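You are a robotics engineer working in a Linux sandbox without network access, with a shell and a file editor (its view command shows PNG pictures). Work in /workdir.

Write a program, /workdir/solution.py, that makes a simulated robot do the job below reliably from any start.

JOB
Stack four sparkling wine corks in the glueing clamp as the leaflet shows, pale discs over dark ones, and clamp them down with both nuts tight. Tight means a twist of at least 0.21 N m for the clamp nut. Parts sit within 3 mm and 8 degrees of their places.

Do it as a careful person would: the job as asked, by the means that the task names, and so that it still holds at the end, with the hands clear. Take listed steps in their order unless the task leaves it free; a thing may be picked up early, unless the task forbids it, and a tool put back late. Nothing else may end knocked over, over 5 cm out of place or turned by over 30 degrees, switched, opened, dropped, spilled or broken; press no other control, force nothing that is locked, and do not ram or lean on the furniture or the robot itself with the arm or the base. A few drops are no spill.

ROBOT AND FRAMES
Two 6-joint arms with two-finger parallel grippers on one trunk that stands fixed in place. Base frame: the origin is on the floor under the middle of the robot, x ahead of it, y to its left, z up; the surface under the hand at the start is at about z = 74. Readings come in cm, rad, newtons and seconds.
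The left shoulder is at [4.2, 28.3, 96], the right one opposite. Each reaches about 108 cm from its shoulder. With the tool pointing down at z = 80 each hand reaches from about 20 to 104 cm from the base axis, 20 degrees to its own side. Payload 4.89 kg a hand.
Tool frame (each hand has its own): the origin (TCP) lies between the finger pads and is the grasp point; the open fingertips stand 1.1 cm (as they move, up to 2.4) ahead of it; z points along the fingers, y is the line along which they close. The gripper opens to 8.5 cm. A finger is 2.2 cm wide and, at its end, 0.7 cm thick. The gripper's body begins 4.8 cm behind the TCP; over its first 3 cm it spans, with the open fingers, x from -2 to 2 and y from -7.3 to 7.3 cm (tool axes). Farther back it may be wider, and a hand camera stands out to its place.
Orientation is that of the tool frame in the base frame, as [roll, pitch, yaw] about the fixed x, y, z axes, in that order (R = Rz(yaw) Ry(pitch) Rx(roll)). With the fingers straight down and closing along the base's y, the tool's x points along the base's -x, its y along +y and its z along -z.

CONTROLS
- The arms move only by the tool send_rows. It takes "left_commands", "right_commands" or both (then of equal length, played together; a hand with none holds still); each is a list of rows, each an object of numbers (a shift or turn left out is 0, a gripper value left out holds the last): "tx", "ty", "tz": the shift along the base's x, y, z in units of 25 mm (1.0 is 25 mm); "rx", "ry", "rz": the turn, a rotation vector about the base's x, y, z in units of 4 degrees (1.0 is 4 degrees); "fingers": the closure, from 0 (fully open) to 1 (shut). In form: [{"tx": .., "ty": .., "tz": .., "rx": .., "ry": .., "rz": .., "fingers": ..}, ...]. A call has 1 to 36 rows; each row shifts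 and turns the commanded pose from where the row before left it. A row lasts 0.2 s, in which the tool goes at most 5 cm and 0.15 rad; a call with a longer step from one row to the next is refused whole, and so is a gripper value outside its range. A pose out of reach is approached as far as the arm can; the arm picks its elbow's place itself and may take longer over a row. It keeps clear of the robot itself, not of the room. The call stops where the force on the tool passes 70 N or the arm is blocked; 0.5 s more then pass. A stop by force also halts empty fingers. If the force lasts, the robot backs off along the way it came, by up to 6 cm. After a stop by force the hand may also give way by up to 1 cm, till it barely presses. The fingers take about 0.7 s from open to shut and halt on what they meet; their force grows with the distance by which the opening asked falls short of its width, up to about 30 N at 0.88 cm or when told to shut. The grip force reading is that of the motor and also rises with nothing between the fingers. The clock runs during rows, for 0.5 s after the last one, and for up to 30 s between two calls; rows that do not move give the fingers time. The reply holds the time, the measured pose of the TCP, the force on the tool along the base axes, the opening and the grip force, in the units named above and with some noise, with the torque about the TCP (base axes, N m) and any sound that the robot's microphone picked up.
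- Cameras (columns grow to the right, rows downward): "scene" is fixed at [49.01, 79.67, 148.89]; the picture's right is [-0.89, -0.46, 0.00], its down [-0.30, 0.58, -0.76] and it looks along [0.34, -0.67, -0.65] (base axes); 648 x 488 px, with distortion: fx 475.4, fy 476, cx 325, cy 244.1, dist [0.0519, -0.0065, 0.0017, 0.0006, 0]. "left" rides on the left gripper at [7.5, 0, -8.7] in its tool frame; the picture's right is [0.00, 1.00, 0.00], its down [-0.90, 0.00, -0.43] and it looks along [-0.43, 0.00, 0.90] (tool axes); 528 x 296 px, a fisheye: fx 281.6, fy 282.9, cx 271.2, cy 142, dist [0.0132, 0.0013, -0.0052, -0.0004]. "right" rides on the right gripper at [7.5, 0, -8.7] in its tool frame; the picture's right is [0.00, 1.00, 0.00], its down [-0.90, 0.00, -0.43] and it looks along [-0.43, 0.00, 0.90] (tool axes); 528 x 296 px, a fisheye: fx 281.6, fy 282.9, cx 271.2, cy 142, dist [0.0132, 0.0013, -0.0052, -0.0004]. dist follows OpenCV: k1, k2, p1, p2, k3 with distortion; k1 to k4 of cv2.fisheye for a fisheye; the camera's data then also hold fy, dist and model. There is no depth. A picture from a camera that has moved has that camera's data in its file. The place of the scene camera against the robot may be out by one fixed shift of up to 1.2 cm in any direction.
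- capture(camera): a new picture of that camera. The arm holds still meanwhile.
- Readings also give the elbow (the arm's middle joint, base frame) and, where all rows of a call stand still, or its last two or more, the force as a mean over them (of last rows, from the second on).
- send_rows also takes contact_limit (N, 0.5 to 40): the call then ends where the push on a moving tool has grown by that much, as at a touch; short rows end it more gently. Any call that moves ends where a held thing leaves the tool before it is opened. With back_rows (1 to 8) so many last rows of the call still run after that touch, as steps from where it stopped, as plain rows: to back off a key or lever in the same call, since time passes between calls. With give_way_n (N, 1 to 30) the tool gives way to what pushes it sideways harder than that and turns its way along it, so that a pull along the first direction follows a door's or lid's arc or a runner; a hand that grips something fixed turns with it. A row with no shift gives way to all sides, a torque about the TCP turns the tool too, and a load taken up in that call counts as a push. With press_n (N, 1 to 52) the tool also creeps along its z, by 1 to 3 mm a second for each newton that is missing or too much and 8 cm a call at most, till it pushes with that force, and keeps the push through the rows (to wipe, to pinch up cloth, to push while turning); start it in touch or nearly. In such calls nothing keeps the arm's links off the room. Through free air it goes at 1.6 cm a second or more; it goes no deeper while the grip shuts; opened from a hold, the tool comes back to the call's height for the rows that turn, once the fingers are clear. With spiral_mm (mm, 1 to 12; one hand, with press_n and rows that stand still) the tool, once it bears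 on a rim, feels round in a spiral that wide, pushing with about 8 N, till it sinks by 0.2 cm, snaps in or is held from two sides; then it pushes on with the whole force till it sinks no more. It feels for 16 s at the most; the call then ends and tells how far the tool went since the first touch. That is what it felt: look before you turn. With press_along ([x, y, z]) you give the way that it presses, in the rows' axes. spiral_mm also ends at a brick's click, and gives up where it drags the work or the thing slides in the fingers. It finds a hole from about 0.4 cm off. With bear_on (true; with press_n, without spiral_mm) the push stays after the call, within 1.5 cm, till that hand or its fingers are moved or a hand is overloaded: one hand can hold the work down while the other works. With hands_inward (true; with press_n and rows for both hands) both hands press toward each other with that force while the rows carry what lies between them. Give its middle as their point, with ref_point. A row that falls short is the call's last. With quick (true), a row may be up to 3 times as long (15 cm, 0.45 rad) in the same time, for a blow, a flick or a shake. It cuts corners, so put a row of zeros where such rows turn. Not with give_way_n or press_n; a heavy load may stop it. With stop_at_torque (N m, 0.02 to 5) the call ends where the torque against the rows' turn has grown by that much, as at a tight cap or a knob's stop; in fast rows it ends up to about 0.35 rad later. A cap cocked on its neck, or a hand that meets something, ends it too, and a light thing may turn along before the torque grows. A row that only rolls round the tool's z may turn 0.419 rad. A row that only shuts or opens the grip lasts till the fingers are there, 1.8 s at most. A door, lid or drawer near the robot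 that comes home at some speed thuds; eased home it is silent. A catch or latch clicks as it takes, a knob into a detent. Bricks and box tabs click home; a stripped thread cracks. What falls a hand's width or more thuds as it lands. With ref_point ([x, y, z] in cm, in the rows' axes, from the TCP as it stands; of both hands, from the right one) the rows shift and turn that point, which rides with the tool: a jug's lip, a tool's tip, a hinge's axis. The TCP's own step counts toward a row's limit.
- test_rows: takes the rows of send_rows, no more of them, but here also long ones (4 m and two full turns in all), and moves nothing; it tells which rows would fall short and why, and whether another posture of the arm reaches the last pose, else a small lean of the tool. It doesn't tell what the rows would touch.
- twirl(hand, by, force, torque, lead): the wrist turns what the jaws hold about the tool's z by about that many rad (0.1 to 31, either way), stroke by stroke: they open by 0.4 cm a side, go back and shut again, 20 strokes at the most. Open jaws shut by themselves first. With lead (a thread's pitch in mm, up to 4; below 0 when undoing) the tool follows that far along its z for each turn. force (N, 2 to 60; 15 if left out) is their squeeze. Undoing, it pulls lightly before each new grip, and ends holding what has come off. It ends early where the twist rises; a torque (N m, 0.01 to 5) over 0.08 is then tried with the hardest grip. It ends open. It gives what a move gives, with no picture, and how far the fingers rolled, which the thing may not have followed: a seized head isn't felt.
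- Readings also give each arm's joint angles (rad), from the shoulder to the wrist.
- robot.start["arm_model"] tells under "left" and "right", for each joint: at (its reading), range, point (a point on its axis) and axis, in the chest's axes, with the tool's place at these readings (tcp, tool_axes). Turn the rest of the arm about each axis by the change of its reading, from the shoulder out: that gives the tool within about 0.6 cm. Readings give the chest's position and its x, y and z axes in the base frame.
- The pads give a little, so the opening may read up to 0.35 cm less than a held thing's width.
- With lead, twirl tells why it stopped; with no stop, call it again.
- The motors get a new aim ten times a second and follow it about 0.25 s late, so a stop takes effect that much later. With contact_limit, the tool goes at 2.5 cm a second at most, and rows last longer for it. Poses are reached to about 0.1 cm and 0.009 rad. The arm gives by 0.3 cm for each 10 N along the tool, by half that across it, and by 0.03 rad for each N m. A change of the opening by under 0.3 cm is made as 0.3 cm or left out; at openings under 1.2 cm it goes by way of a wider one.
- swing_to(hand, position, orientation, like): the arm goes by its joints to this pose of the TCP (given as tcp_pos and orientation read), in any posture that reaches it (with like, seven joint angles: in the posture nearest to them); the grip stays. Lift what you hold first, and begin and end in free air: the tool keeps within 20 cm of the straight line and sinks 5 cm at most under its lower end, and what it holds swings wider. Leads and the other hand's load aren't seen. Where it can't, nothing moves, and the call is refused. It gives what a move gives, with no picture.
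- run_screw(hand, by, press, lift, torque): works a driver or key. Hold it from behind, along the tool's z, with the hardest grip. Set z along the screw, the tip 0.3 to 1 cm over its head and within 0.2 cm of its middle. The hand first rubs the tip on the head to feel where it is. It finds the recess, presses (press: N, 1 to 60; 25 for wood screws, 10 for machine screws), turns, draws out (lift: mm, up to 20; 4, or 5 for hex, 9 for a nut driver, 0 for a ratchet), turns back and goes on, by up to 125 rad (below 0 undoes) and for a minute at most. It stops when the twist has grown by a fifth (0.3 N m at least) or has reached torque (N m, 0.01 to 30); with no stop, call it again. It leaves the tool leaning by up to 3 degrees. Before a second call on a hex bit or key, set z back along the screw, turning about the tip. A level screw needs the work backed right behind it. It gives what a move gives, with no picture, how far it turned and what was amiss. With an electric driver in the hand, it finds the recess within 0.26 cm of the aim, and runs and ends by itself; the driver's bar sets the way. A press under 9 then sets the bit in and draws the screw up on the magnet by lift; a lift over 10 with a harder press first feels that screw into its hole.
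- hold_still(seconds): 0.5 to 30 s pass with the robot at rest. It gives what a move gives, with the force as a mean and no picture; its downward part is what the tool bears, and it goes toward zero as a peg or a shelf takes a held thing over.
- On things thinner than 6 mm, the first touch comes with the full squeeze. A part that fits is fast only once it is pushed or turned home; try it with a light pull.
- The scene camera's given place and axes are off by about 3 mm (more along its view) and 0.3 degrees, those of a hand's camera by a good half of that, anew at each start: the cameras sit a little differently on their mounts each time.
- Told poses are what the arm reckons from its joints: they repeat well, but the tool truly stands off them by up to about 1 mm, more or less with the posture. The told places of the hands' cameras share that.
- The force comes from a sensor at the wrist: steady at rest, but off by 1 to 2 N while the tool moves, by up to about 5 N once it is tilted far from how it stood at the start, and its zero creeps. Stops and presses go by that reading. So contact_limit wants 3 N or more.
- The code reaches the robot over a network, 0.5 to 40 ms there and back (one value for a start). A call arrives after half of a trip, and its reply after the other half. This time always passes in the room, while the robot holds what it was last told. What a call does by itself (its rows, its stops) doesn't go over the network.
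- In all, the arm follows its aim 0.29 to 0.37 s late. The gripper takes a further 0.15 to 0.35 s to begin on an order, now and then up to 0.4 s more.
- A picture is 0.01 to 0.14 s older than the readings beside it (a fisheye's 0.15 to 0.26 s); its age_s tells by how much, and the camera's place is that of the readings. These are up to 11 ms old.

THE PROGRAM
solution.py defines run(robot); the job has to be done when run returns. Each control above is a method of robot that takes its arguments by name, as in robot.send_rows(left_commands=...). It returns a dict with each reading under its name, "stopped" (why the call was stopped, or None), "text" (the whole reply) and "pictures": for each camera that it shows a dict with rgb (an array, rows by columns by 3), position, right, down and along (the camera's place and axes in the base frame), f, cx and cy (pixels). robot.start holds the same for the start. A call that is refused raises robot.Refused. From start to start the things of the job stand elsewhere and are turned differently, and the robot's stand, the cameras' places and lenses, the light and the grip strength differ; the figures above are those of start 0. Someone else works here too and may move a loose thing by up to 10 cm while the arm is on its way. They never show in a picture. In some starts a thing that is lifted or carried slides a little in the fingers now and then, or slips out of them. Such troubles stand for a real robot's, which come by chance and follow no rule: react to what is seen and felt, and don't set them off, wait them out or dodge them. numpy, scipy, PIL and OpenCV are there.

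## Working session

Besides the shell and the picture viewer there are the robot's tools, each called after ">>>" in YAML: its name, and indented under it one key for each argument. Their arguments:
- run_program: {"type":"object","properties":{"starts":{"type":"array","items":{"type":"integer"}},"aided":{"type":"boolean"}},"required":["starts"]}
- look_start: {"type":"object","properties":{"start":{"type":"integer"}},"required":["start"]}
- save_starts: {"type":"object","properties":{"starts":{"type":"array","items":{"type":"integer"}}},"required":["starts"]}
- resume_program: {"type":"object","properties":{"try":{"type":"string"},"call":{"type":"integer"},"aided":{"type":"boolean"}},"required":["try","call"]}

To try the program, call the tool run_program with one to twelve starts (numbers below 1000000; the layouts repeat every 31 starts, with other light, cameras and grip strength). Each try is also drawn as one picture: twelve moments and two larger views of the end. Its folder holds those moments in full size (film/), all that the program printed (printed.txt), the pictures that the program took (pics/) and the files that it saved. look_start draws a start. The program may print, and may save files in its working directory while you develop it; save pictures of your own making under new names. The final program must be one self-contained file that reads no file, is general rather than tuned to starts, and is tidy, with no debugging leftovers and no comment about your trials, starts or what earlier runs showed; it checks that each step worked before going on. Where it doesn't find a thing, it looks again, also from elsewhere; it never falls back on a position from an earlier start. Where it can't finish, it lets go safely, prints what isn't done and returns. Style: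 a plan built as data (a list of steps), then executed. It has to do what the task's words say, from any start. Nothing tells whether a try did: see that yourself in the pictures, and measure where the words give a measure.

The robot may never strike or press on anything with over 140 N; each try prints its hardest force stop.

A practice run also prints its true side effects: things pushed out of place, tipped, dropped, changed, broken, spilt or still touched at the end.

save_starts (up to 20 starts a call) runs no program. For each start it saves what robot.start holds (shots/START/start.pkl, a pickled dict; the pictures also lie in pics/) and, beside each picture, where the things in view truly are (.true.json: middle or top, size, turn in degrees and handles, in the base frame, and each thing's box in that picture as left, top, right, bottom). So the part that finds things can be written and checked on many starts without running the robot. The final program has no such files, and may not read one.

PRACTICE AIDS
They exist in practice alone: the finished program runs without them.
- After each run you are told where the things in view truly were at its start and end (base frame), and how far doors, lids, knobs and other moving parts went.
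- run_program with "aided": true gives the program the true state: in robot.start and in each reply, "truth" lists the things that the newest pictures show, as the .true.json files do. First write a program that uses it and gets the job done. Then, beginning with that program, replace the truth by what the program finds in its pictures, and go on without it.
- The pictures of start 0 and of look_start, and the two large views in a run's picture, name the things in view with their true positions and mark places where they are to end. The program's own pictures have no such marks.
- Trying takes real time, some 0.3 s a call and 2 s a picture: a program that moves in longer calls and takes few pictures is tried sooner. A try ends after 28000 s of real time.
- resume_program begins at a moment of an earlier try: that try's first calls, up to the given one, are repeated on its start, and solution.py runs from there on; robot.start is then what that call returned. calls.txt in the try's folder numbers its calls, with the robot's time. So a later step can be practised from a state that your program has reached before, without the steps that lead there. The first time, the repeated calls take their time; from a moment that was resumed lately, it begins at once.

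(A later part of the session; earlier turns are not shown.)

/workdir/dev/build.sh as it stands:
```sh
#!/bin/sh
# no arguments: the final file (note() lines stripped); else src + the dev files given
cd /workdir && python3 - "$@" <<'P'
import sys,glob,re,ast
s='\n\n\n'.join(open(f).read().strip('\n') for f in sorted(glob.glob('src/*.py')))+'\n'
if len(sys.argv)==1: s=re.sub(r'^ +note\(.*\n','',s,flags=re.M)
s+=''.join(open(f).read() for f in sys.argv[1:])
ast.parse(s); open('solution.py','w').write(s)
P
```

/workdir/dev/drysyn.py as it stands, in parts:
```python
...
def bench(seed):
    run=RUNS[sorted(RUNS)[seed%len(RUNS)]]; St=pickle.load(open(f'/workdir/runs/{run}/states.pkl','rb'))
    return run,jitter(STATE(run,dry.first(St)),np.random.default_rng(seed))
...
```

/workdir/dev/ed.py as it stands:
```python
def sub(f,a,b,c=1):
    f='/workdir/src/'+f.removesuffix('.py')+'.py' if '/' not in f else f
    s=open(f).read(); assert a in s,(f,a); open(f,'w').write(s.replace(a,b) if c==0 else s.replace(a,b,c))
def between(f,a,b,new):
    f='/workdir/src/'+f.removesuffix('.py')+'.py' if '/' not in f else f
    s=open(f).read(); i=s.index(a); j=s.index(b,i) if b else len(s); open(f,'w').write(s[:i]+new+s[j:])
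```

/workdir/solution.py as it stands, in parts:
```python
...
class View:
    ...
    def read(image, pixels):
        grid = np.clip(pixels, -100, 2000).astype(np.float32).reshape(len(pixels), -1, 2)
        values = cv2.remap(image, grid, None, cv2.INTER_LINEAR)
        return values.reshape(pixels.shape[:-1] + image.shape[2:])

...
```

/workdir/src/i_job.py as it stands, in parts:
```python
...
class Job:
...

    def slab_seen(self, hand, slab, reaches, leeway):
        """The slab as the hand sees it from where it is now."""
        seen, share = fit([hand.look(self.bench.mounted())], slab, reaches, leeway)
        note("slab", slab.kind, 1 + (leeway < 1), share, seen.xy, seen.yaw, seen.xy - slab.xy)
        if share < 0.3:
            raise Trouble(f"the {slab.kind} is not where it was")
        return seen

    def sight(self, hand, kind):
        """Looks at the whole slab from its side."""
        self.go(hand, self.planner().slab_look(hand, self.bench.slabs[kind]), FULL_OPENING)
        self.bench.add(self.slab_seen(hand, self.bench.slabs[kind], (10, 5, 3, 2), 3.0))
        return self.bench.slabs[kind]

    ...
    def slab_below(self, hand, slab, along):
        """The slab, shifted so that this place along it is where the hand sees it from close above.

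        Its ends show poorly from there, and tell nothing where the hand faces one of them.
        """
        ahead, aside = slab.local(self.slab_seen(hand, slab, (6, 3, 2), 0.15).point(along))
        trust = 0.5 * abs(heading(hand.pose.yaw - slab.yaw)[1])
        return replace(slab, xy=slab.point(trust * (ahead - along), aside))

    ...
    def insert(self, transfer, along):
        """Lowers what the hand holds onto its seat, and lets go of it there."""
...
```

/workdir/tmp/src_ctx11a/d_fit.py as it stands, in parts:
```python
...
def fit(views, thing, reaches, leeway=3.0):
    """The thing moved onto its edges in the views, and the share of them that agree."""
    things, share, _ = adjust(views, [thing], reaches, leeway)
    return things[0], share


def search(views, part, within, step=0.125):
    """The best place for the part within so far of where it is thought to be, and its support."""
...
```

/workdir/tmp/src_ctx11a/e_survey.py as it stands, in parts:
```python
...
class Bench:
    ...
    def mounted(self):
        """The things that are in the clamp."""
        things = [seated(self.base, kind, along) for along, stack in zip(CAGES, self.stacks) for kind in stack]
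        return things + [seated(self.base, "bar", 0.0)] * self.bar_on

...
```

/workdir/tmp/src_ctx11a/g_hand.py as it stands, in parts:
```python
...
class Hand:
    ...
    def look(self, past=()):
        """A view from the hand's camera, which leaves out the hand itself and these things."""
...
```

```bash
cd /workdir && python3 - <<'EOF'
import sys; sys.path.insert(0,'dev')
from ed import *
sub('i_job','''    def slab_seen(self, hand, slab, reaches, leeway):
        """The slab as the hand sees it from where it is now."""
        seen, share = fit([hand.look(self.bench.mounted())], slab, reaches, leeway)
''','''    def slab_seen(self, hand, slab, leeway):
        """The slab as the hand sees it from where it is now: the better of a narrow and a wide search."""
        views = [hand.look(self.bench.mounted())]
        fits = [fit(views, slab, reaches, leeway) for reaches in ((6, 3, 2), (14, 6, 3, 2))]
        seen, share = max(fits, key=lambda pair: pair[1])
''')
sub('i_job','self.bench.slabs[kind], (10, 5, 3, 2), 3.0))','self.bench.slabs[kind], 3.0))')
sub('i_job','self.slab_seen(hand, slab, (6, 3, 2), 0.15)','self.slab_seen(hand, slab, 0.15)')
EOF
grep -n "slab_seen" src/*.py dev/*.py | cut -c1-150; sed -n 1,200p dev/dry.py | head -90
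```

```text
src/i_job.py:115:    def slab_seen(self, hand, slab, leeway):
src/i_job.py:128:        self.bench.add(self.slab_seen(hand, self.bench.slabs[kind], 3.0))
src/i_job.py:139:        ahead, aside = slab.local(self.slab_seen(hand, slab, 0.15).point(along))
dev/dry.py:34:    so.Job.slab_seen=lambda s,h,slab,*a:slab; so.Job.part_below=staticmethod(lambda h,p:p)
dev/thover.py:7:        m=re.match(r'\s+#\d+ shot (\d+) (\w+) look<slab_seen',a); k=re.match(r'NOTE slab base (\d) ([\d.]+) \[(.*?)\] ([-\d.]+) \[(.*?
"""kinematic dry run of the whole PLAN on the benches of earlier runs (no pictures, perfect arms)"""
import sys; sys.path.insert(0,'/workdir/dev')
from data import *
import solution as so, os
from multiprocessing import Pool
so.note=lambda *a:print("   ",*a) if a[0]=="bar tow" else None
first=lambda St:min(k for k in St if St[k]['step'].startswith('calibrate'))
HANDS=[]; WORST={}; CUR=['']
class Robot:
    class Refused(Exception): pass
    def __init__(s,n):
        s.start=pickle.load(open(f'/workdir/shots/{n}/start.pkl','rb')); s.r={k:v for k,v in s.start.items() if k.startswith(('left_','right_'))}; s.rows=0
    def send_rows(s,**k):
        for h in('left','right'):
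            for row in k.get(h+'_commands',[]):
                s.rows+=1
                d=np.array([row.get(a,0) for a in('tx','ty','tz')])*2.5; w=np.array([row.get(a,0) for a in('rx','ry','rz')])*4
                assert np.linalg.norm(d)<=5 and np.linalg.norm(w)<=8.59,(d,w)
                s.r[h+'_tcp_pos']=np.array(s.r[h+'_tcp_pos'])+d
                s.r[h+'_orientation']=(Rotation.from_rotvec(w,degrees=True)*Rotation.from_euler('xyz',s.r[h+'_orientation'])).as_euler('xyz')
                if HANDS:
                    hd=HANDS[h=='right']; hd.readings.update(s.r); sl=hd.arm.slack(hd.pose)
                    if sl<-.65 and sl<WORST.get((CUR[0],h),(0,))[0]: WORST[CUR[0],h]=(round(sl,1),sys._getframe(3).f_code.co_name,sys._getframe(4).f_code.co_name,sys._getframe(5).f_code.co_name)
                if 'fingers' in row: s.r[h+'_grip_width']=8.5*(1-row['fingers'])
        return dict(s.r,stopped=None)
    def twirl(s,**k): return dict(s.r,stopped='torque asked for')
def one(run):
    n=int(run.split('start')[1])%31; R=Robot(n); St=pickle.load(open(f'/workdir/runs/{run}/states.pkl','rb')); k=first(St)
    real=state(run,k); stats=dict(routes=0,tight=[],first=True); out=[]
    def bsurvey(s,views):
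        if stats['first']: s.__dict__.update(real.__dict__); stats['first']=False
    def hold(s,thing): R.r[s.side+'_grip_width']=s.readings[s.side+'_grip_width']=grip_width(thing,s.pose.yaw); s.carry(thing)
    so.Bench.survey=bsurvey; so.Hand.look=lambda s,past=():None; so.Hand.hold=hold
    so.Job.slab_seen=lambda s,h,slab,*a:slab; so.Job.part_below=staticmethod(lambda h,p:p)
    so.search=lambda v,p,*a:(p,1.); so.adjust=lambda v,t,*a:(t,1.,np.zeros(6))
    so.Job.gap_under_nut=lambda s,a,f=GAP:(f(s,a),0.)[1]
    def touch(s,pose,within,force=3.): s.move(pose.shifted(z=within)); return 0.
    so.Hand.touch=touch
    def route(s,start,goal,relief,shape):
        try: r=ROUTE(s,start,goal,relief,shape)
        except Trouble:
            for e in(start,goal):
                pts=e.p+shape@e.axes.T; k=(pts[:,2]-relief.wide[cells(pts)]).argmin()
                out.append(f'   {e.p} y{e.yaw:.0f} l{e.lean:.0f} slack {s.slack(e):.1f} links {height_above(relief.widest,s.links(e)):.1f} wide {relief.under(e,shape,True):.1f} tight {relief.under(e,shape):.1f} at {pts[k]} tool {shape[k]}')
            pickle.dump((s,start,goal,relief,shape),open(f'/workdir/tmp/route{n}.pkl','wb')); raise
        stats['routes']+=1; c=[s.unwound(start)]+r
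        m=min(height_above(relief.heights,p.p+shape@p.axes.T) for a,b in zip(c,c[1:]) for p in a.way_to(b,.5))
        if m<-.05: out.append(f'  TOUCH {m:.1f} {cur[0]} {start} {goal}')
        return r
    so.Arm.route=route
    job=Job(R); HANDS[:]=job.hands; WORST.clear(); cur=CUR; t0=time.time()
    for step in PLAN:
        cur[0]=step.words
        try: step.action(job,*step.arguments)
        except Trouble as e: out.append(f'  TROUBLE {step.words}: {e}'); break
    out+=[f'  REACH {k} {v}' for k,v in WORST.items()]
    return '\n'.join([f"{run} L{n} rows {R.rows} routes {stats['routes']} {time.time()-t0:.0f}s"]+out)
ROUTE=so.Arm.route; GAP=so.Job.gap_under_nut
if __name__=='__main__':
    runs={}
    for r in sorted(glob.glob('/workdir/runs/*/states.pkl')):
        r=r.split('/')[-2]
        if r[:3] not in('022','023','026') and len(pickle.load(open(f'/workdir/runs/{r}/states.pkl','rb')))>2: runs[int(r.split('start')[1])%31]=r
    todo=[runs[int(a)] for a in sys.argv[1:]] or [runs[k] for k in sorted(runs)]
    with Pool(2) as P:
        for r in P.imap(one,todo): print(r,flush=True)
```

```bash
cd /workdir && cat src/e_survey.py
```

```text
# ---------------------------------------------------------------- the table from above

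CELL = 0.25
CORNER = np.array([52.0, -62.0])
GRID = CORNER + CELL * np.stack(np.meshgrid(np.arange(273), np.arange(545), indexing="ij"), -1)
FAR_ROWS = slice(-24, None)
TALL = TABLE + 60.0
LEAFLET_SLOPE = 4.0
COUNT = {"body": 4, "dark disc": 4, "pale disc": 4, "pad": 4, "nut": 2}

# For each kind's upper face, the bounds of its warmth, its greenness and the one less the other.
TINT_BOUNDS = {"body": ((0.06, 0.4), (-0.08, 0.09), (0.05, 0.4)),
               "dark disc": ((0.11, 0.4), (-0.1, 0.03), (0.2, 0.5)),
               "pale disc": ((0.01, 0.22), (-0.02, 0.07), (-0.02, 0.15)),
               "pad": ((-0.08, 0.14), (-0.1, 0.03), (-0.08, 0.22)),
               "nut": ((0.08, 0.7), (0.05, 0.3), (0.0, 0.5))}


def cells(xy):
    """The indices of the grid's cells nearest to these points."""
    index = np.rint((np.asarray(xy)[..., :2] - CORNER) / CELL).astype(int)
    return np.clip(index[..., 0], 0, GRID.shape[0] - 1), np.clip(index[..., 1], 0, GRID.shape[1] - 1)


def round_kernel(radius):
    return (np.linalg.norm(square(radius, CELL), axis=-1) <= radius + 1e-6).astype(np.uint8)


def chart(views, heights):
    """The colours of the grid's cells at these heights, from the views that show them best."""
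    points = at_height(GRID, heights)
    total, weight = 0.0, 0.0
    for view in views:
        colour, clear = view.colours(points)
        share = clear * view.detail(points) ** 2 * (1.05 - ramp(colour.max(-1), 235.0, 254.0))
        total, weight = total + colour * share[..., None], weight + share
    return ((total + 1.0) / (weight + 0.01)[..., None]).astype(np.float32)


def slab_likeness(colours):
    """How much each cell of a chart looks like each of the slabs, and like the bare table."""
    warmth, green, _ = tints(colours)
    blue = warmth < -0.04
    green -= np.median(green[blue])
    bare = ramp(warmth / np.median(warmth[blue]), 0.2, 0.5) * (1.0 - ramp(green, 0.04, 0.08))
    return {"base": ramp(green, 0.03, 0.08) * (1.0 - ramp(warmth, 0.14, 0.22)),
            "bar": ramp(warmth, 0.0, 0.08) * (1.0 - ramp(green, 0.1, 0.16)),
            "cork tray": ramp(warmth, 0.1, 0.2) * ramp(green, 0.06, 0.12),
            "disc tray": (1.0 - bare) * (1.0 - ramp(green, 0.02, 0.06))}, bare


def match_slab(kind, likeness, bare):
    """The slab that covers the most of its colour and has the most bare table round it."""
    patch = square(17.0, 2 * CELL)
    best = (-1.0, None)
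    for yaw in range(0, 180, 4):
        outside = Slab(kind, np.zeros(2), yaw).outside(patch)
        score = sum(cv2.filter2D(np.float32(image[::2, ::2]), -1, np.float32(mask / mask.sum()),
                                 borderType=cv2.BORDER_CONSTANT)
                    for image, mask in ((likeness, outside < 0), (bare, np.abs(outside - 1.0) < 0.7))) - 1.0
        place = np.unravel_index(score.argmax(), score.shape)
        best = max(best, (score[place], Slab(kind, GRID[::2, ::2][place], yaw)), key=lambda pair: pair[0])
    return best[1] if best[0] > 0.35 else None


def tint_match(views, part):
    """How well the colour of the part's upper face suits its kind, from 0 to 1.

    Glints only make it paler, so the view that shows it warmest counts.
    """
    face = part.on_axis(FACE[part.kind]) + 0.95 * part.spokes(16)
    face = face if part.tilt % 180 < 60 else part.middle + at_height(circle(0.4, 16), 0.0)
    warmth, green, _ = max(tuple(np.median(tints(view.colours(face)[0]), axis=1)) for view in views)
    bounded = zip((warmth, green, warmth - green), TINT_BOUNDS[part.kind])
    return max(1.0 - sum(max(low - value, value - high, 0.0) for value, (low, high) in bounded) / 0.08, 0.0)


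def best_views(views, point, count):
    """The views that show the surroundings of this point best."""
    clear = [view for view in views if view.colours(point + at_height(circle(1.6, 8), 0.0))[1].mean() > 0.7]
    return sorted(clear, key=lambda view: -view.detail(point))[:count]


def at_home(part):
    """Whether the part stands on what its kind is laid out on."""
    return part.foot == (PEDESTAL_TOP if "disc" in part.kind else CORK_TRAY_FLOOR if part.kind == "body" else TABLE)


def features(colour):
    warmth, green, bright = tints(colour)
    return np.dstack([warmth, green, 0.25 * np.log(bright + 1.0)]).astype(np.float32)


def peaks(strength, least):
    """The cells where the strength has a peak, the highest first."""
    found = (strength > least) & (strength == cv2.dilate(strength, round_kernel(1.5)))
    return GRID[found][np.argsort(-strength[found])]


def rings(colours):
    """The cells of a chart round which an edge runs at a part's radius, the clearest first."""
    slopes = np.stack([cv2.Sobel(np.sqrt(colours + 10.0), cv2.CV_32F, i, 1 - i, scale=1 / 8) for i in (0, 1)], -1)
    total = 0.0
    for out in circle(1.0, 16):
        across, along = (np.linalg.norm(slopes @ np.float32(way), axis=-1) for way in (out, out[::-1] * [1, -1]))
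        strength = np.maximum(across - along, 0.0)
        total = total + ndimage.shift(strength / (strength + 0.15), -RADIUS / CELL * out, order=1)
    return peaks(total / 16, 0.3)


def changes(earlier_views, views):
    """The cells where a patch of a part's size differs from how it looked earlier from the same places."""
    points, total, weight = at_height(GRID, TABLE + 1.8), np.zeros(GRID.shape[:2]), 1e-3
    for earlier, view in zip(earlier_views, views):
        earlier.mount(view.mount_error)
        (before, was_clear), (now, clear) = earlier.colours(points), view.colours(points)
        before, now, clear = features(before), features(now), clear & was_clear
        now -= np.median((now - before)[clear], axis=0)
        beyond = now - np.clip(now, cv2.erode(before, None), cv2.dilate(before, None))
        share = clear * view.detail(points) ** 2
        total, weight = total + share * np.linalg.norm(beyond, axis=-1), weight + share
    return peaks(cv2.GaussianBlur(np.float32(total / weight), (0, 0), 0.9 / CELL), 0.012)


class Bench:
    """What is known of the table and the things on it."""

    def __init__(self):
        self.slabs = {}
        self.parts = []
        self.likely = []
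        self.doubted = []
        self.last_complete = [], []
        self.stacks = [[] for _ in CAGES]
        self.bar_on = False
        self.nuts_on = []
        self.rim = np.array([[60.0, -50.0], [98.0, 66.0]])
        self.fixed = np.where((GRID[..., 0] > 98.0) | (GRID[..., 1] < -50.0), TALL, STUD_TOP)

    @property
    def base(self):
        return self.slabs["base"]

    def wanted(self, kind):
        """How many parts of this kind are not in the clamp yet."""
        return COUNT[kind] - (len(self.nuts_on) if kind == "nut" else sum(kind in stack for stack in self.stacks))

    def mounted(self):
        """The things that are in the clamp."""
        things = [seated(self.base, kind, along) for along, stack in zip(CAGES, self.stacks) for kind in stack]
        return things + [seated(self.base, "bar", 0.0)] * self.bar_on

    def comb_places(self):
        """Places along the clamp, each with a height from which up all should be narrower than the width given."""
        between = [(one + other) / 2 for one, other in zip(CAGES, CAGES[1:])]
        if self.bar_on:
            return [(along, SEAT["nut"], 0.3) for along in (*CAGES, *between)]
        tops = [SEAT[stack[-1]] + FACE[stack[-1]] if stack else SEAT["body"] + 1.0 for stack in self.stacks]
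        return ([(along, PIN_TOP, 1.7 if "pad" in stack else 0.3) for along, stack in zip(CAGES, self.stacks)]
                + [(along, *level) for level in ((PIN_TOP, 0.3), (PIN_TOP - 2.7, CAGE_WIDTH)) for along in between]
                + [(along, top, CAGE_WIDTH) for along, top in zip(CAGES, tops) if top < PIN_TOP - 0.5])

    def pedestals(self):
        if "disc tray" not in self.slabs:
            return np.zeros((0, 2))
        return self.slabs["disc tray"].point(np.repeat(CAGES, 2), np.tile([-3.2, 3.2], 4))

    def floor(self, kind, xy):
        """The height that a part of this kind stands on at these points."""
        floor = np.full(np.shape(xy)[:-1], TABLE)
        for slab in self.slabs.values():
            if slab.foot == TABLE:
                floor[slab.outside(xy) < -0.5] = CORK_TRAY_FLOOR if slab.kind == "cork tray" else slab.top
        for pedestal in self.pedestals() if "disc" in kind else ():
            floor[np.linalg.norm(xy - pedestal, axis=-1) < 1.3] = PEDESTAL_TOP
        return floor

    def survey(self, views):
        """Finds the table's edges and the things on it in these views; parts only where they are expected."""
        likeness, bare = slab_likeness(chart(views, TABLE + 0.8))
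        found = {kind: match_slab(kind, likeness[kind], bare) for kind in SLAB_SIZE}
        if self.bar_on:
            likeness = slab_likeness(chart(views, SEAT["nut"]))[0]["bar"]
            bar = match_slab("bar", likeness, 1.0 - likeness)
            found.update(bar=None, base=bar and replace(bar, kind="base"))
        known, self.slabs = self.slabs, {}
        found["base"] = found["base"] or known.get("base")
        for slab in filter(None, found.values()):
            slab.yaw += 180 * round((known.get(slab.kind, slab).yaw - slab.yaw) / 180)
            self.add(fit(best_views(views, at_height(slab.xy, TABLE), 3), slab, (6, 3, 2))[0])
        self.find_fixtures(bare > 0.5)
        self.likely = [pair for kind in filter(self.wanted, COUNT) for pair in self.candidates(views, kind)]
        trusted = self.knows if known else at_home
        self.parts = self.share_out([(sureness, part) for sureness, part in self.likely if trusted(part)])
        if not self.missing():
            self.last_complete = views, [part.xy for part in self.parts]

    def find_fixtures(self, bare):
        """The table's edges, the rack beyond its right one and the tall things at its back."""
        for slab in self.slabs.values():
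            bare = bare | (slab.outside(GRID) < 1.0)
        within = [np.flatnonzero(bare[part].mean(axis) > 0.6)[[0, -1]]
                  for part, axis in ((np.s_[:, 80:-80], 1), (np.s_[60:160], 0))]
        self.rim = CORNER + CELL * np.array(within).T
        on_table = ((GRID > self.rim[0] + 1.0) & (GRID < [np.inf, self.rim[1, 1] - 1.0])).all(-1)
        covered = cv2.morphologyEx(np.uint8(~bare & on_table), cv2.MORPH_CLOSE, round_kernel(0.75))
        bulky = cv2.morphologyEx(covered, cv2.MORPH_OPEN, round_kernel(2.5))
        labels = ndimage.label(bulky)[0]
        tall = np.isin(labels, labels[FAR_ROWS]) & (labels > 0)
        depth = CELL * np.maximum.accumulate(cv2.dilate(np.uint8(tall), round_kernel(0.5)), axis=0).cumsum(0)
        self.fixed = np.where(GRID[..., 1] < self.rim[0, 1] - 0.5, TALL, TABLE + LEAFLET_SLOPE * depth)

    def may_lie(self, xy):
        """Whether a loose part could be at this point."""
        in_cage = "base" in self.slabs and min(distance(xy, cage) for cage in self.base.point(CAGES)) < 2.5
        on_table = self.rim[0, 0] < xy[0] and xy[1] < self.rim[1, 1] and self.fixed[cells(xy)] == TABLE
        return on_table and not in_cage

    def knows(self, part):
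        return any(known.kind == part.kind and not known.tilt and distance(known.xy, part.xy) < 1.0
                   for known in self.parts)

    def candidates(self, views, kind):
        """All that looks like an upright part of this kind, each with how sure that is."""
        floor = self.floor(kind, GRID)
        for xy in itertools.islice(filter(self.may_lie, rings(chart(views, floor + FACE[kind]))), 60):
            part = Part(kind, at_height(xy, floor[cells(xy)]))
            near = best_views(views, part.p, 3)
            if near and tint_match(near, part):
                part, sureness = search(near, part, 1.25)
                sureness *= tint_match(near, part)
                if sureness > 0.4 and self.may_lie(part.xy):
                    yield sureness, part

    def share_out(self, found):
        """Gives each part that is not in the clamp a place of its own, with the greatest merit in all."""
        places = []
        for merit, part in sorted(found, key=lambda pair: -pair[0]):
            same = next((place for place in places if distance(part.xy, place[0][1].xy) < 2.5), None)
            places.append([(merit, part)]) if same is None else same.append((merit, part))
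        offers = [[next((pair for pair in place if pair[1].kind == kind), (0.0, None)) for place in places]
                  for kind in COUNT for _ in range(self.wanted(kind))]
        merits = np.array([[merit for merit, _ in row] for row in offers], ndmin=2)
        chosen = zip(*optimize.linear_sum_assignment(merits, maximize=True))
        return [offers[row][column][1] for row, column in chosen if merits[row, column]]

    def rest_poses(self, xy):
        """The ways in which a missing part can lie about here."""
        for kind in filter(COUNT.get, self.missing()):
            for floor in np.unique(self.floor(kind, xy + square(1.5, 0.5))):
                for tilt in (0,) if floor == PEDESTAL_TOP else (0, *REST_TILTS[kind]):
                    yaws = range(0, PERIOD[kind], 15) if tilt == 90 else range(0, 360, 20 if tilt > 90 else 30)
                    yield from (Part(kind, at_height(xy, floor), tilt, yaw) for yaw in (yaws if tilt % 180 else (0,)))

    def doubts(self, part):
        """How often the hand has come in vain for a part that was thought to lie so."""
        return sum(distance(other.xy, part.xy) < 1.5 and other.tilt == part.tilt for other in self.doubted)

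    def identify(self, views, xy):
        """The missing part, lying about here, that suits the views best, and how sure that is."""
        def rated(part, within, step):
            part, sureness = search(views, part, within, step)
            return part, sureness * tint_match(views, part) * self.has_room(part)

        def merit(pair):
            return pair[1] + 0.03 * (not pair[0].tilt) - 0.08 * self.doubts(pair[0])

        rough = sorted((rated(part, 1.5, 0.3) for part in self.rest_poses(xy)), key=merit)[-8:]
        return max((rated(fit(views, part, (4, 2))[0], 0.125, 0.125) for part, _ in rough), key=merit)

    def is_free(self, xy):
        return self.may_lie(xy) and all(distance(xy, part.xy) > 1.5 for part in self.parts)

    def has_room(self, part):
        """Whether the part can lie so, for all the known things."""
        least = 0.0 if part.foot == PEDESTAL_TOP else 0.8 if "disc" in part.kind else 1.8
        return (self.is_free(part.xy) and all(distance(xy, part.xy) >= least for xy in self.pedestals())
                and (part.foot > TABLE or all(slab.outside(part.xy) > -0.3 for slab in self.slabs.values())))

    def suspects(self, views):
        """What may be a missing part, the likeliest first.

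        It is where one was, or where none showed earlier; if the earlier views may have misled, anywhere.
        """
        earlier_views, places = self.last_complete
        if self.doubted or not earlier_views:
            places = places + [part.xy for _, part in self.likely if part.kind in self.missing()]
        found = []
        changed = [xy for xy in changes(earlier_views, views) if all(distance(xy, place) > 1.0 for place in places)]
        for xy in filter(self.is_free, places + changed):
            near, earlier = (best_views(some, at_height(xy, TABLE + 1.0), 3) for some in (views, earlier_views))
            if near:
                part, sureness = self.identify(near, xy)
                fresh = any(distance(part.xy, place) < 3.0 for place in places)
                if sureness > max(0.3, 0.0 if fresh else search(earlier, part, 0.25)[1] + 0.08):
                    found.append((sureness - 0.1 * self.doubts(part), part))
        return [part for _, part in sorted(found, key=lambda pair: -pair[0])]

    def admit(self, part):
        if part.kind in self.missing() and self.has_room(part):
            self.add(part)

    def loose(self, kind):
        return [thing for thing in (*self.parts, *self.slabs.values()) if thing.kind == kind]

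    def missing(self):
        """The kinds of which too few have been found."""
        needed = {**dict.fromkeys(SLAB_SIZE, 1), "bar": int(not self.bar_on)}
        needed.update({kind: self.wanted(kind) for kind in COUNT})
        return [kind for kind, count in needed.items() if len(self.loose(kind)) < count]

    def add(self, thing):
        if thing.kind in SLAB_SIZE:
            self.slabs[thing.kind] = thing
        else:
            self.parts.append(thing)

    def remove(self, thing):
        self.slabs.pop(thing.kind, None)
        self.parts = [part for part in self.parts if part is not thing]

    def installed(self, kind, along):
        if kind == "bar":
            self.bar_on = True
        elif kind == "nut":
            self.nuts_on.append(along)
        else:
            self.stacks[CAGES.index(along)].append(kind)
```

```bash
cd /workdir && sh dev/build.sh /dev/null && timeout 550 python3 dev/dry.py 2>&1 | awk '/TROUBLE|TOUCH|REACH|Error|error/{print} /rows/{n++} END{print n" layouts"}'; sh dev/build.sh && cp solution.py tmp/final_b.py && cp -r src tmp/src_ctx11b && awk 'length>120' solution.py | wc -l; grep -n "note(\|open(\|pickle\|print(" solution.py; wc -l solution.py; python3 - <<'EOF'
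import ast,builtins
src=open('/workdir/solution.py').read(); t=ast.parse(src)
names={n.id for n in ast.walk(t) if isinstance(n,ast.Name) and isinstance(n.ctx,ast.Load)}|{n.attr for n in ast.walk(t) if isinstance(n,ast.Attribute)}
defs=[n.name for n in ast.walk(t) if isinstance(n,(ast.FunctionDef,ast.ClassDef))]+[x.id for n in t.body if isinstance(n,ast.Assign) for x in n.targets if isinstance(x,ast.Name)]
print('unused',[d for d in defs if d not in names and not d.startswith('__')])
stored={n.id for n in ast.walk(t) if isinstance(n,ast.Name) and not isinstance(n.ctx,ast.Load)}|set(defs)|{a.arg for n in ast.walk(t) if isinstance(n,ast.arguments) for a in n.args+n.kwonlyargs+[n.vararg,n.kwarg] if a}|{(a.asname or a.name).split('.')[0] for n in ast.walk(t) if isinstance(n,(ast.Import,ast.ImportFrom)) for a in n.names}|{n.name for n in ast.walk(t) if isinstance(n,ast.ExceptHandler)}
print('undefined',{n.id for n in ast.walk(t) if isinstance(n,ast.Name) and isinstance(n.ctx,ast.Load)}-stored-set(dir(builtins)))
EOF
```

```text
31 layouts
0
2008:            print(f"{step.words}: {trouble}")
2019:            print("Not done: " + "; ".join(step.words for step in PLAN[number:]))
2021:    print("Done: four corks are stacked and both nuts are tight.")
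2021 solution.py
unused []
undefined set()
```

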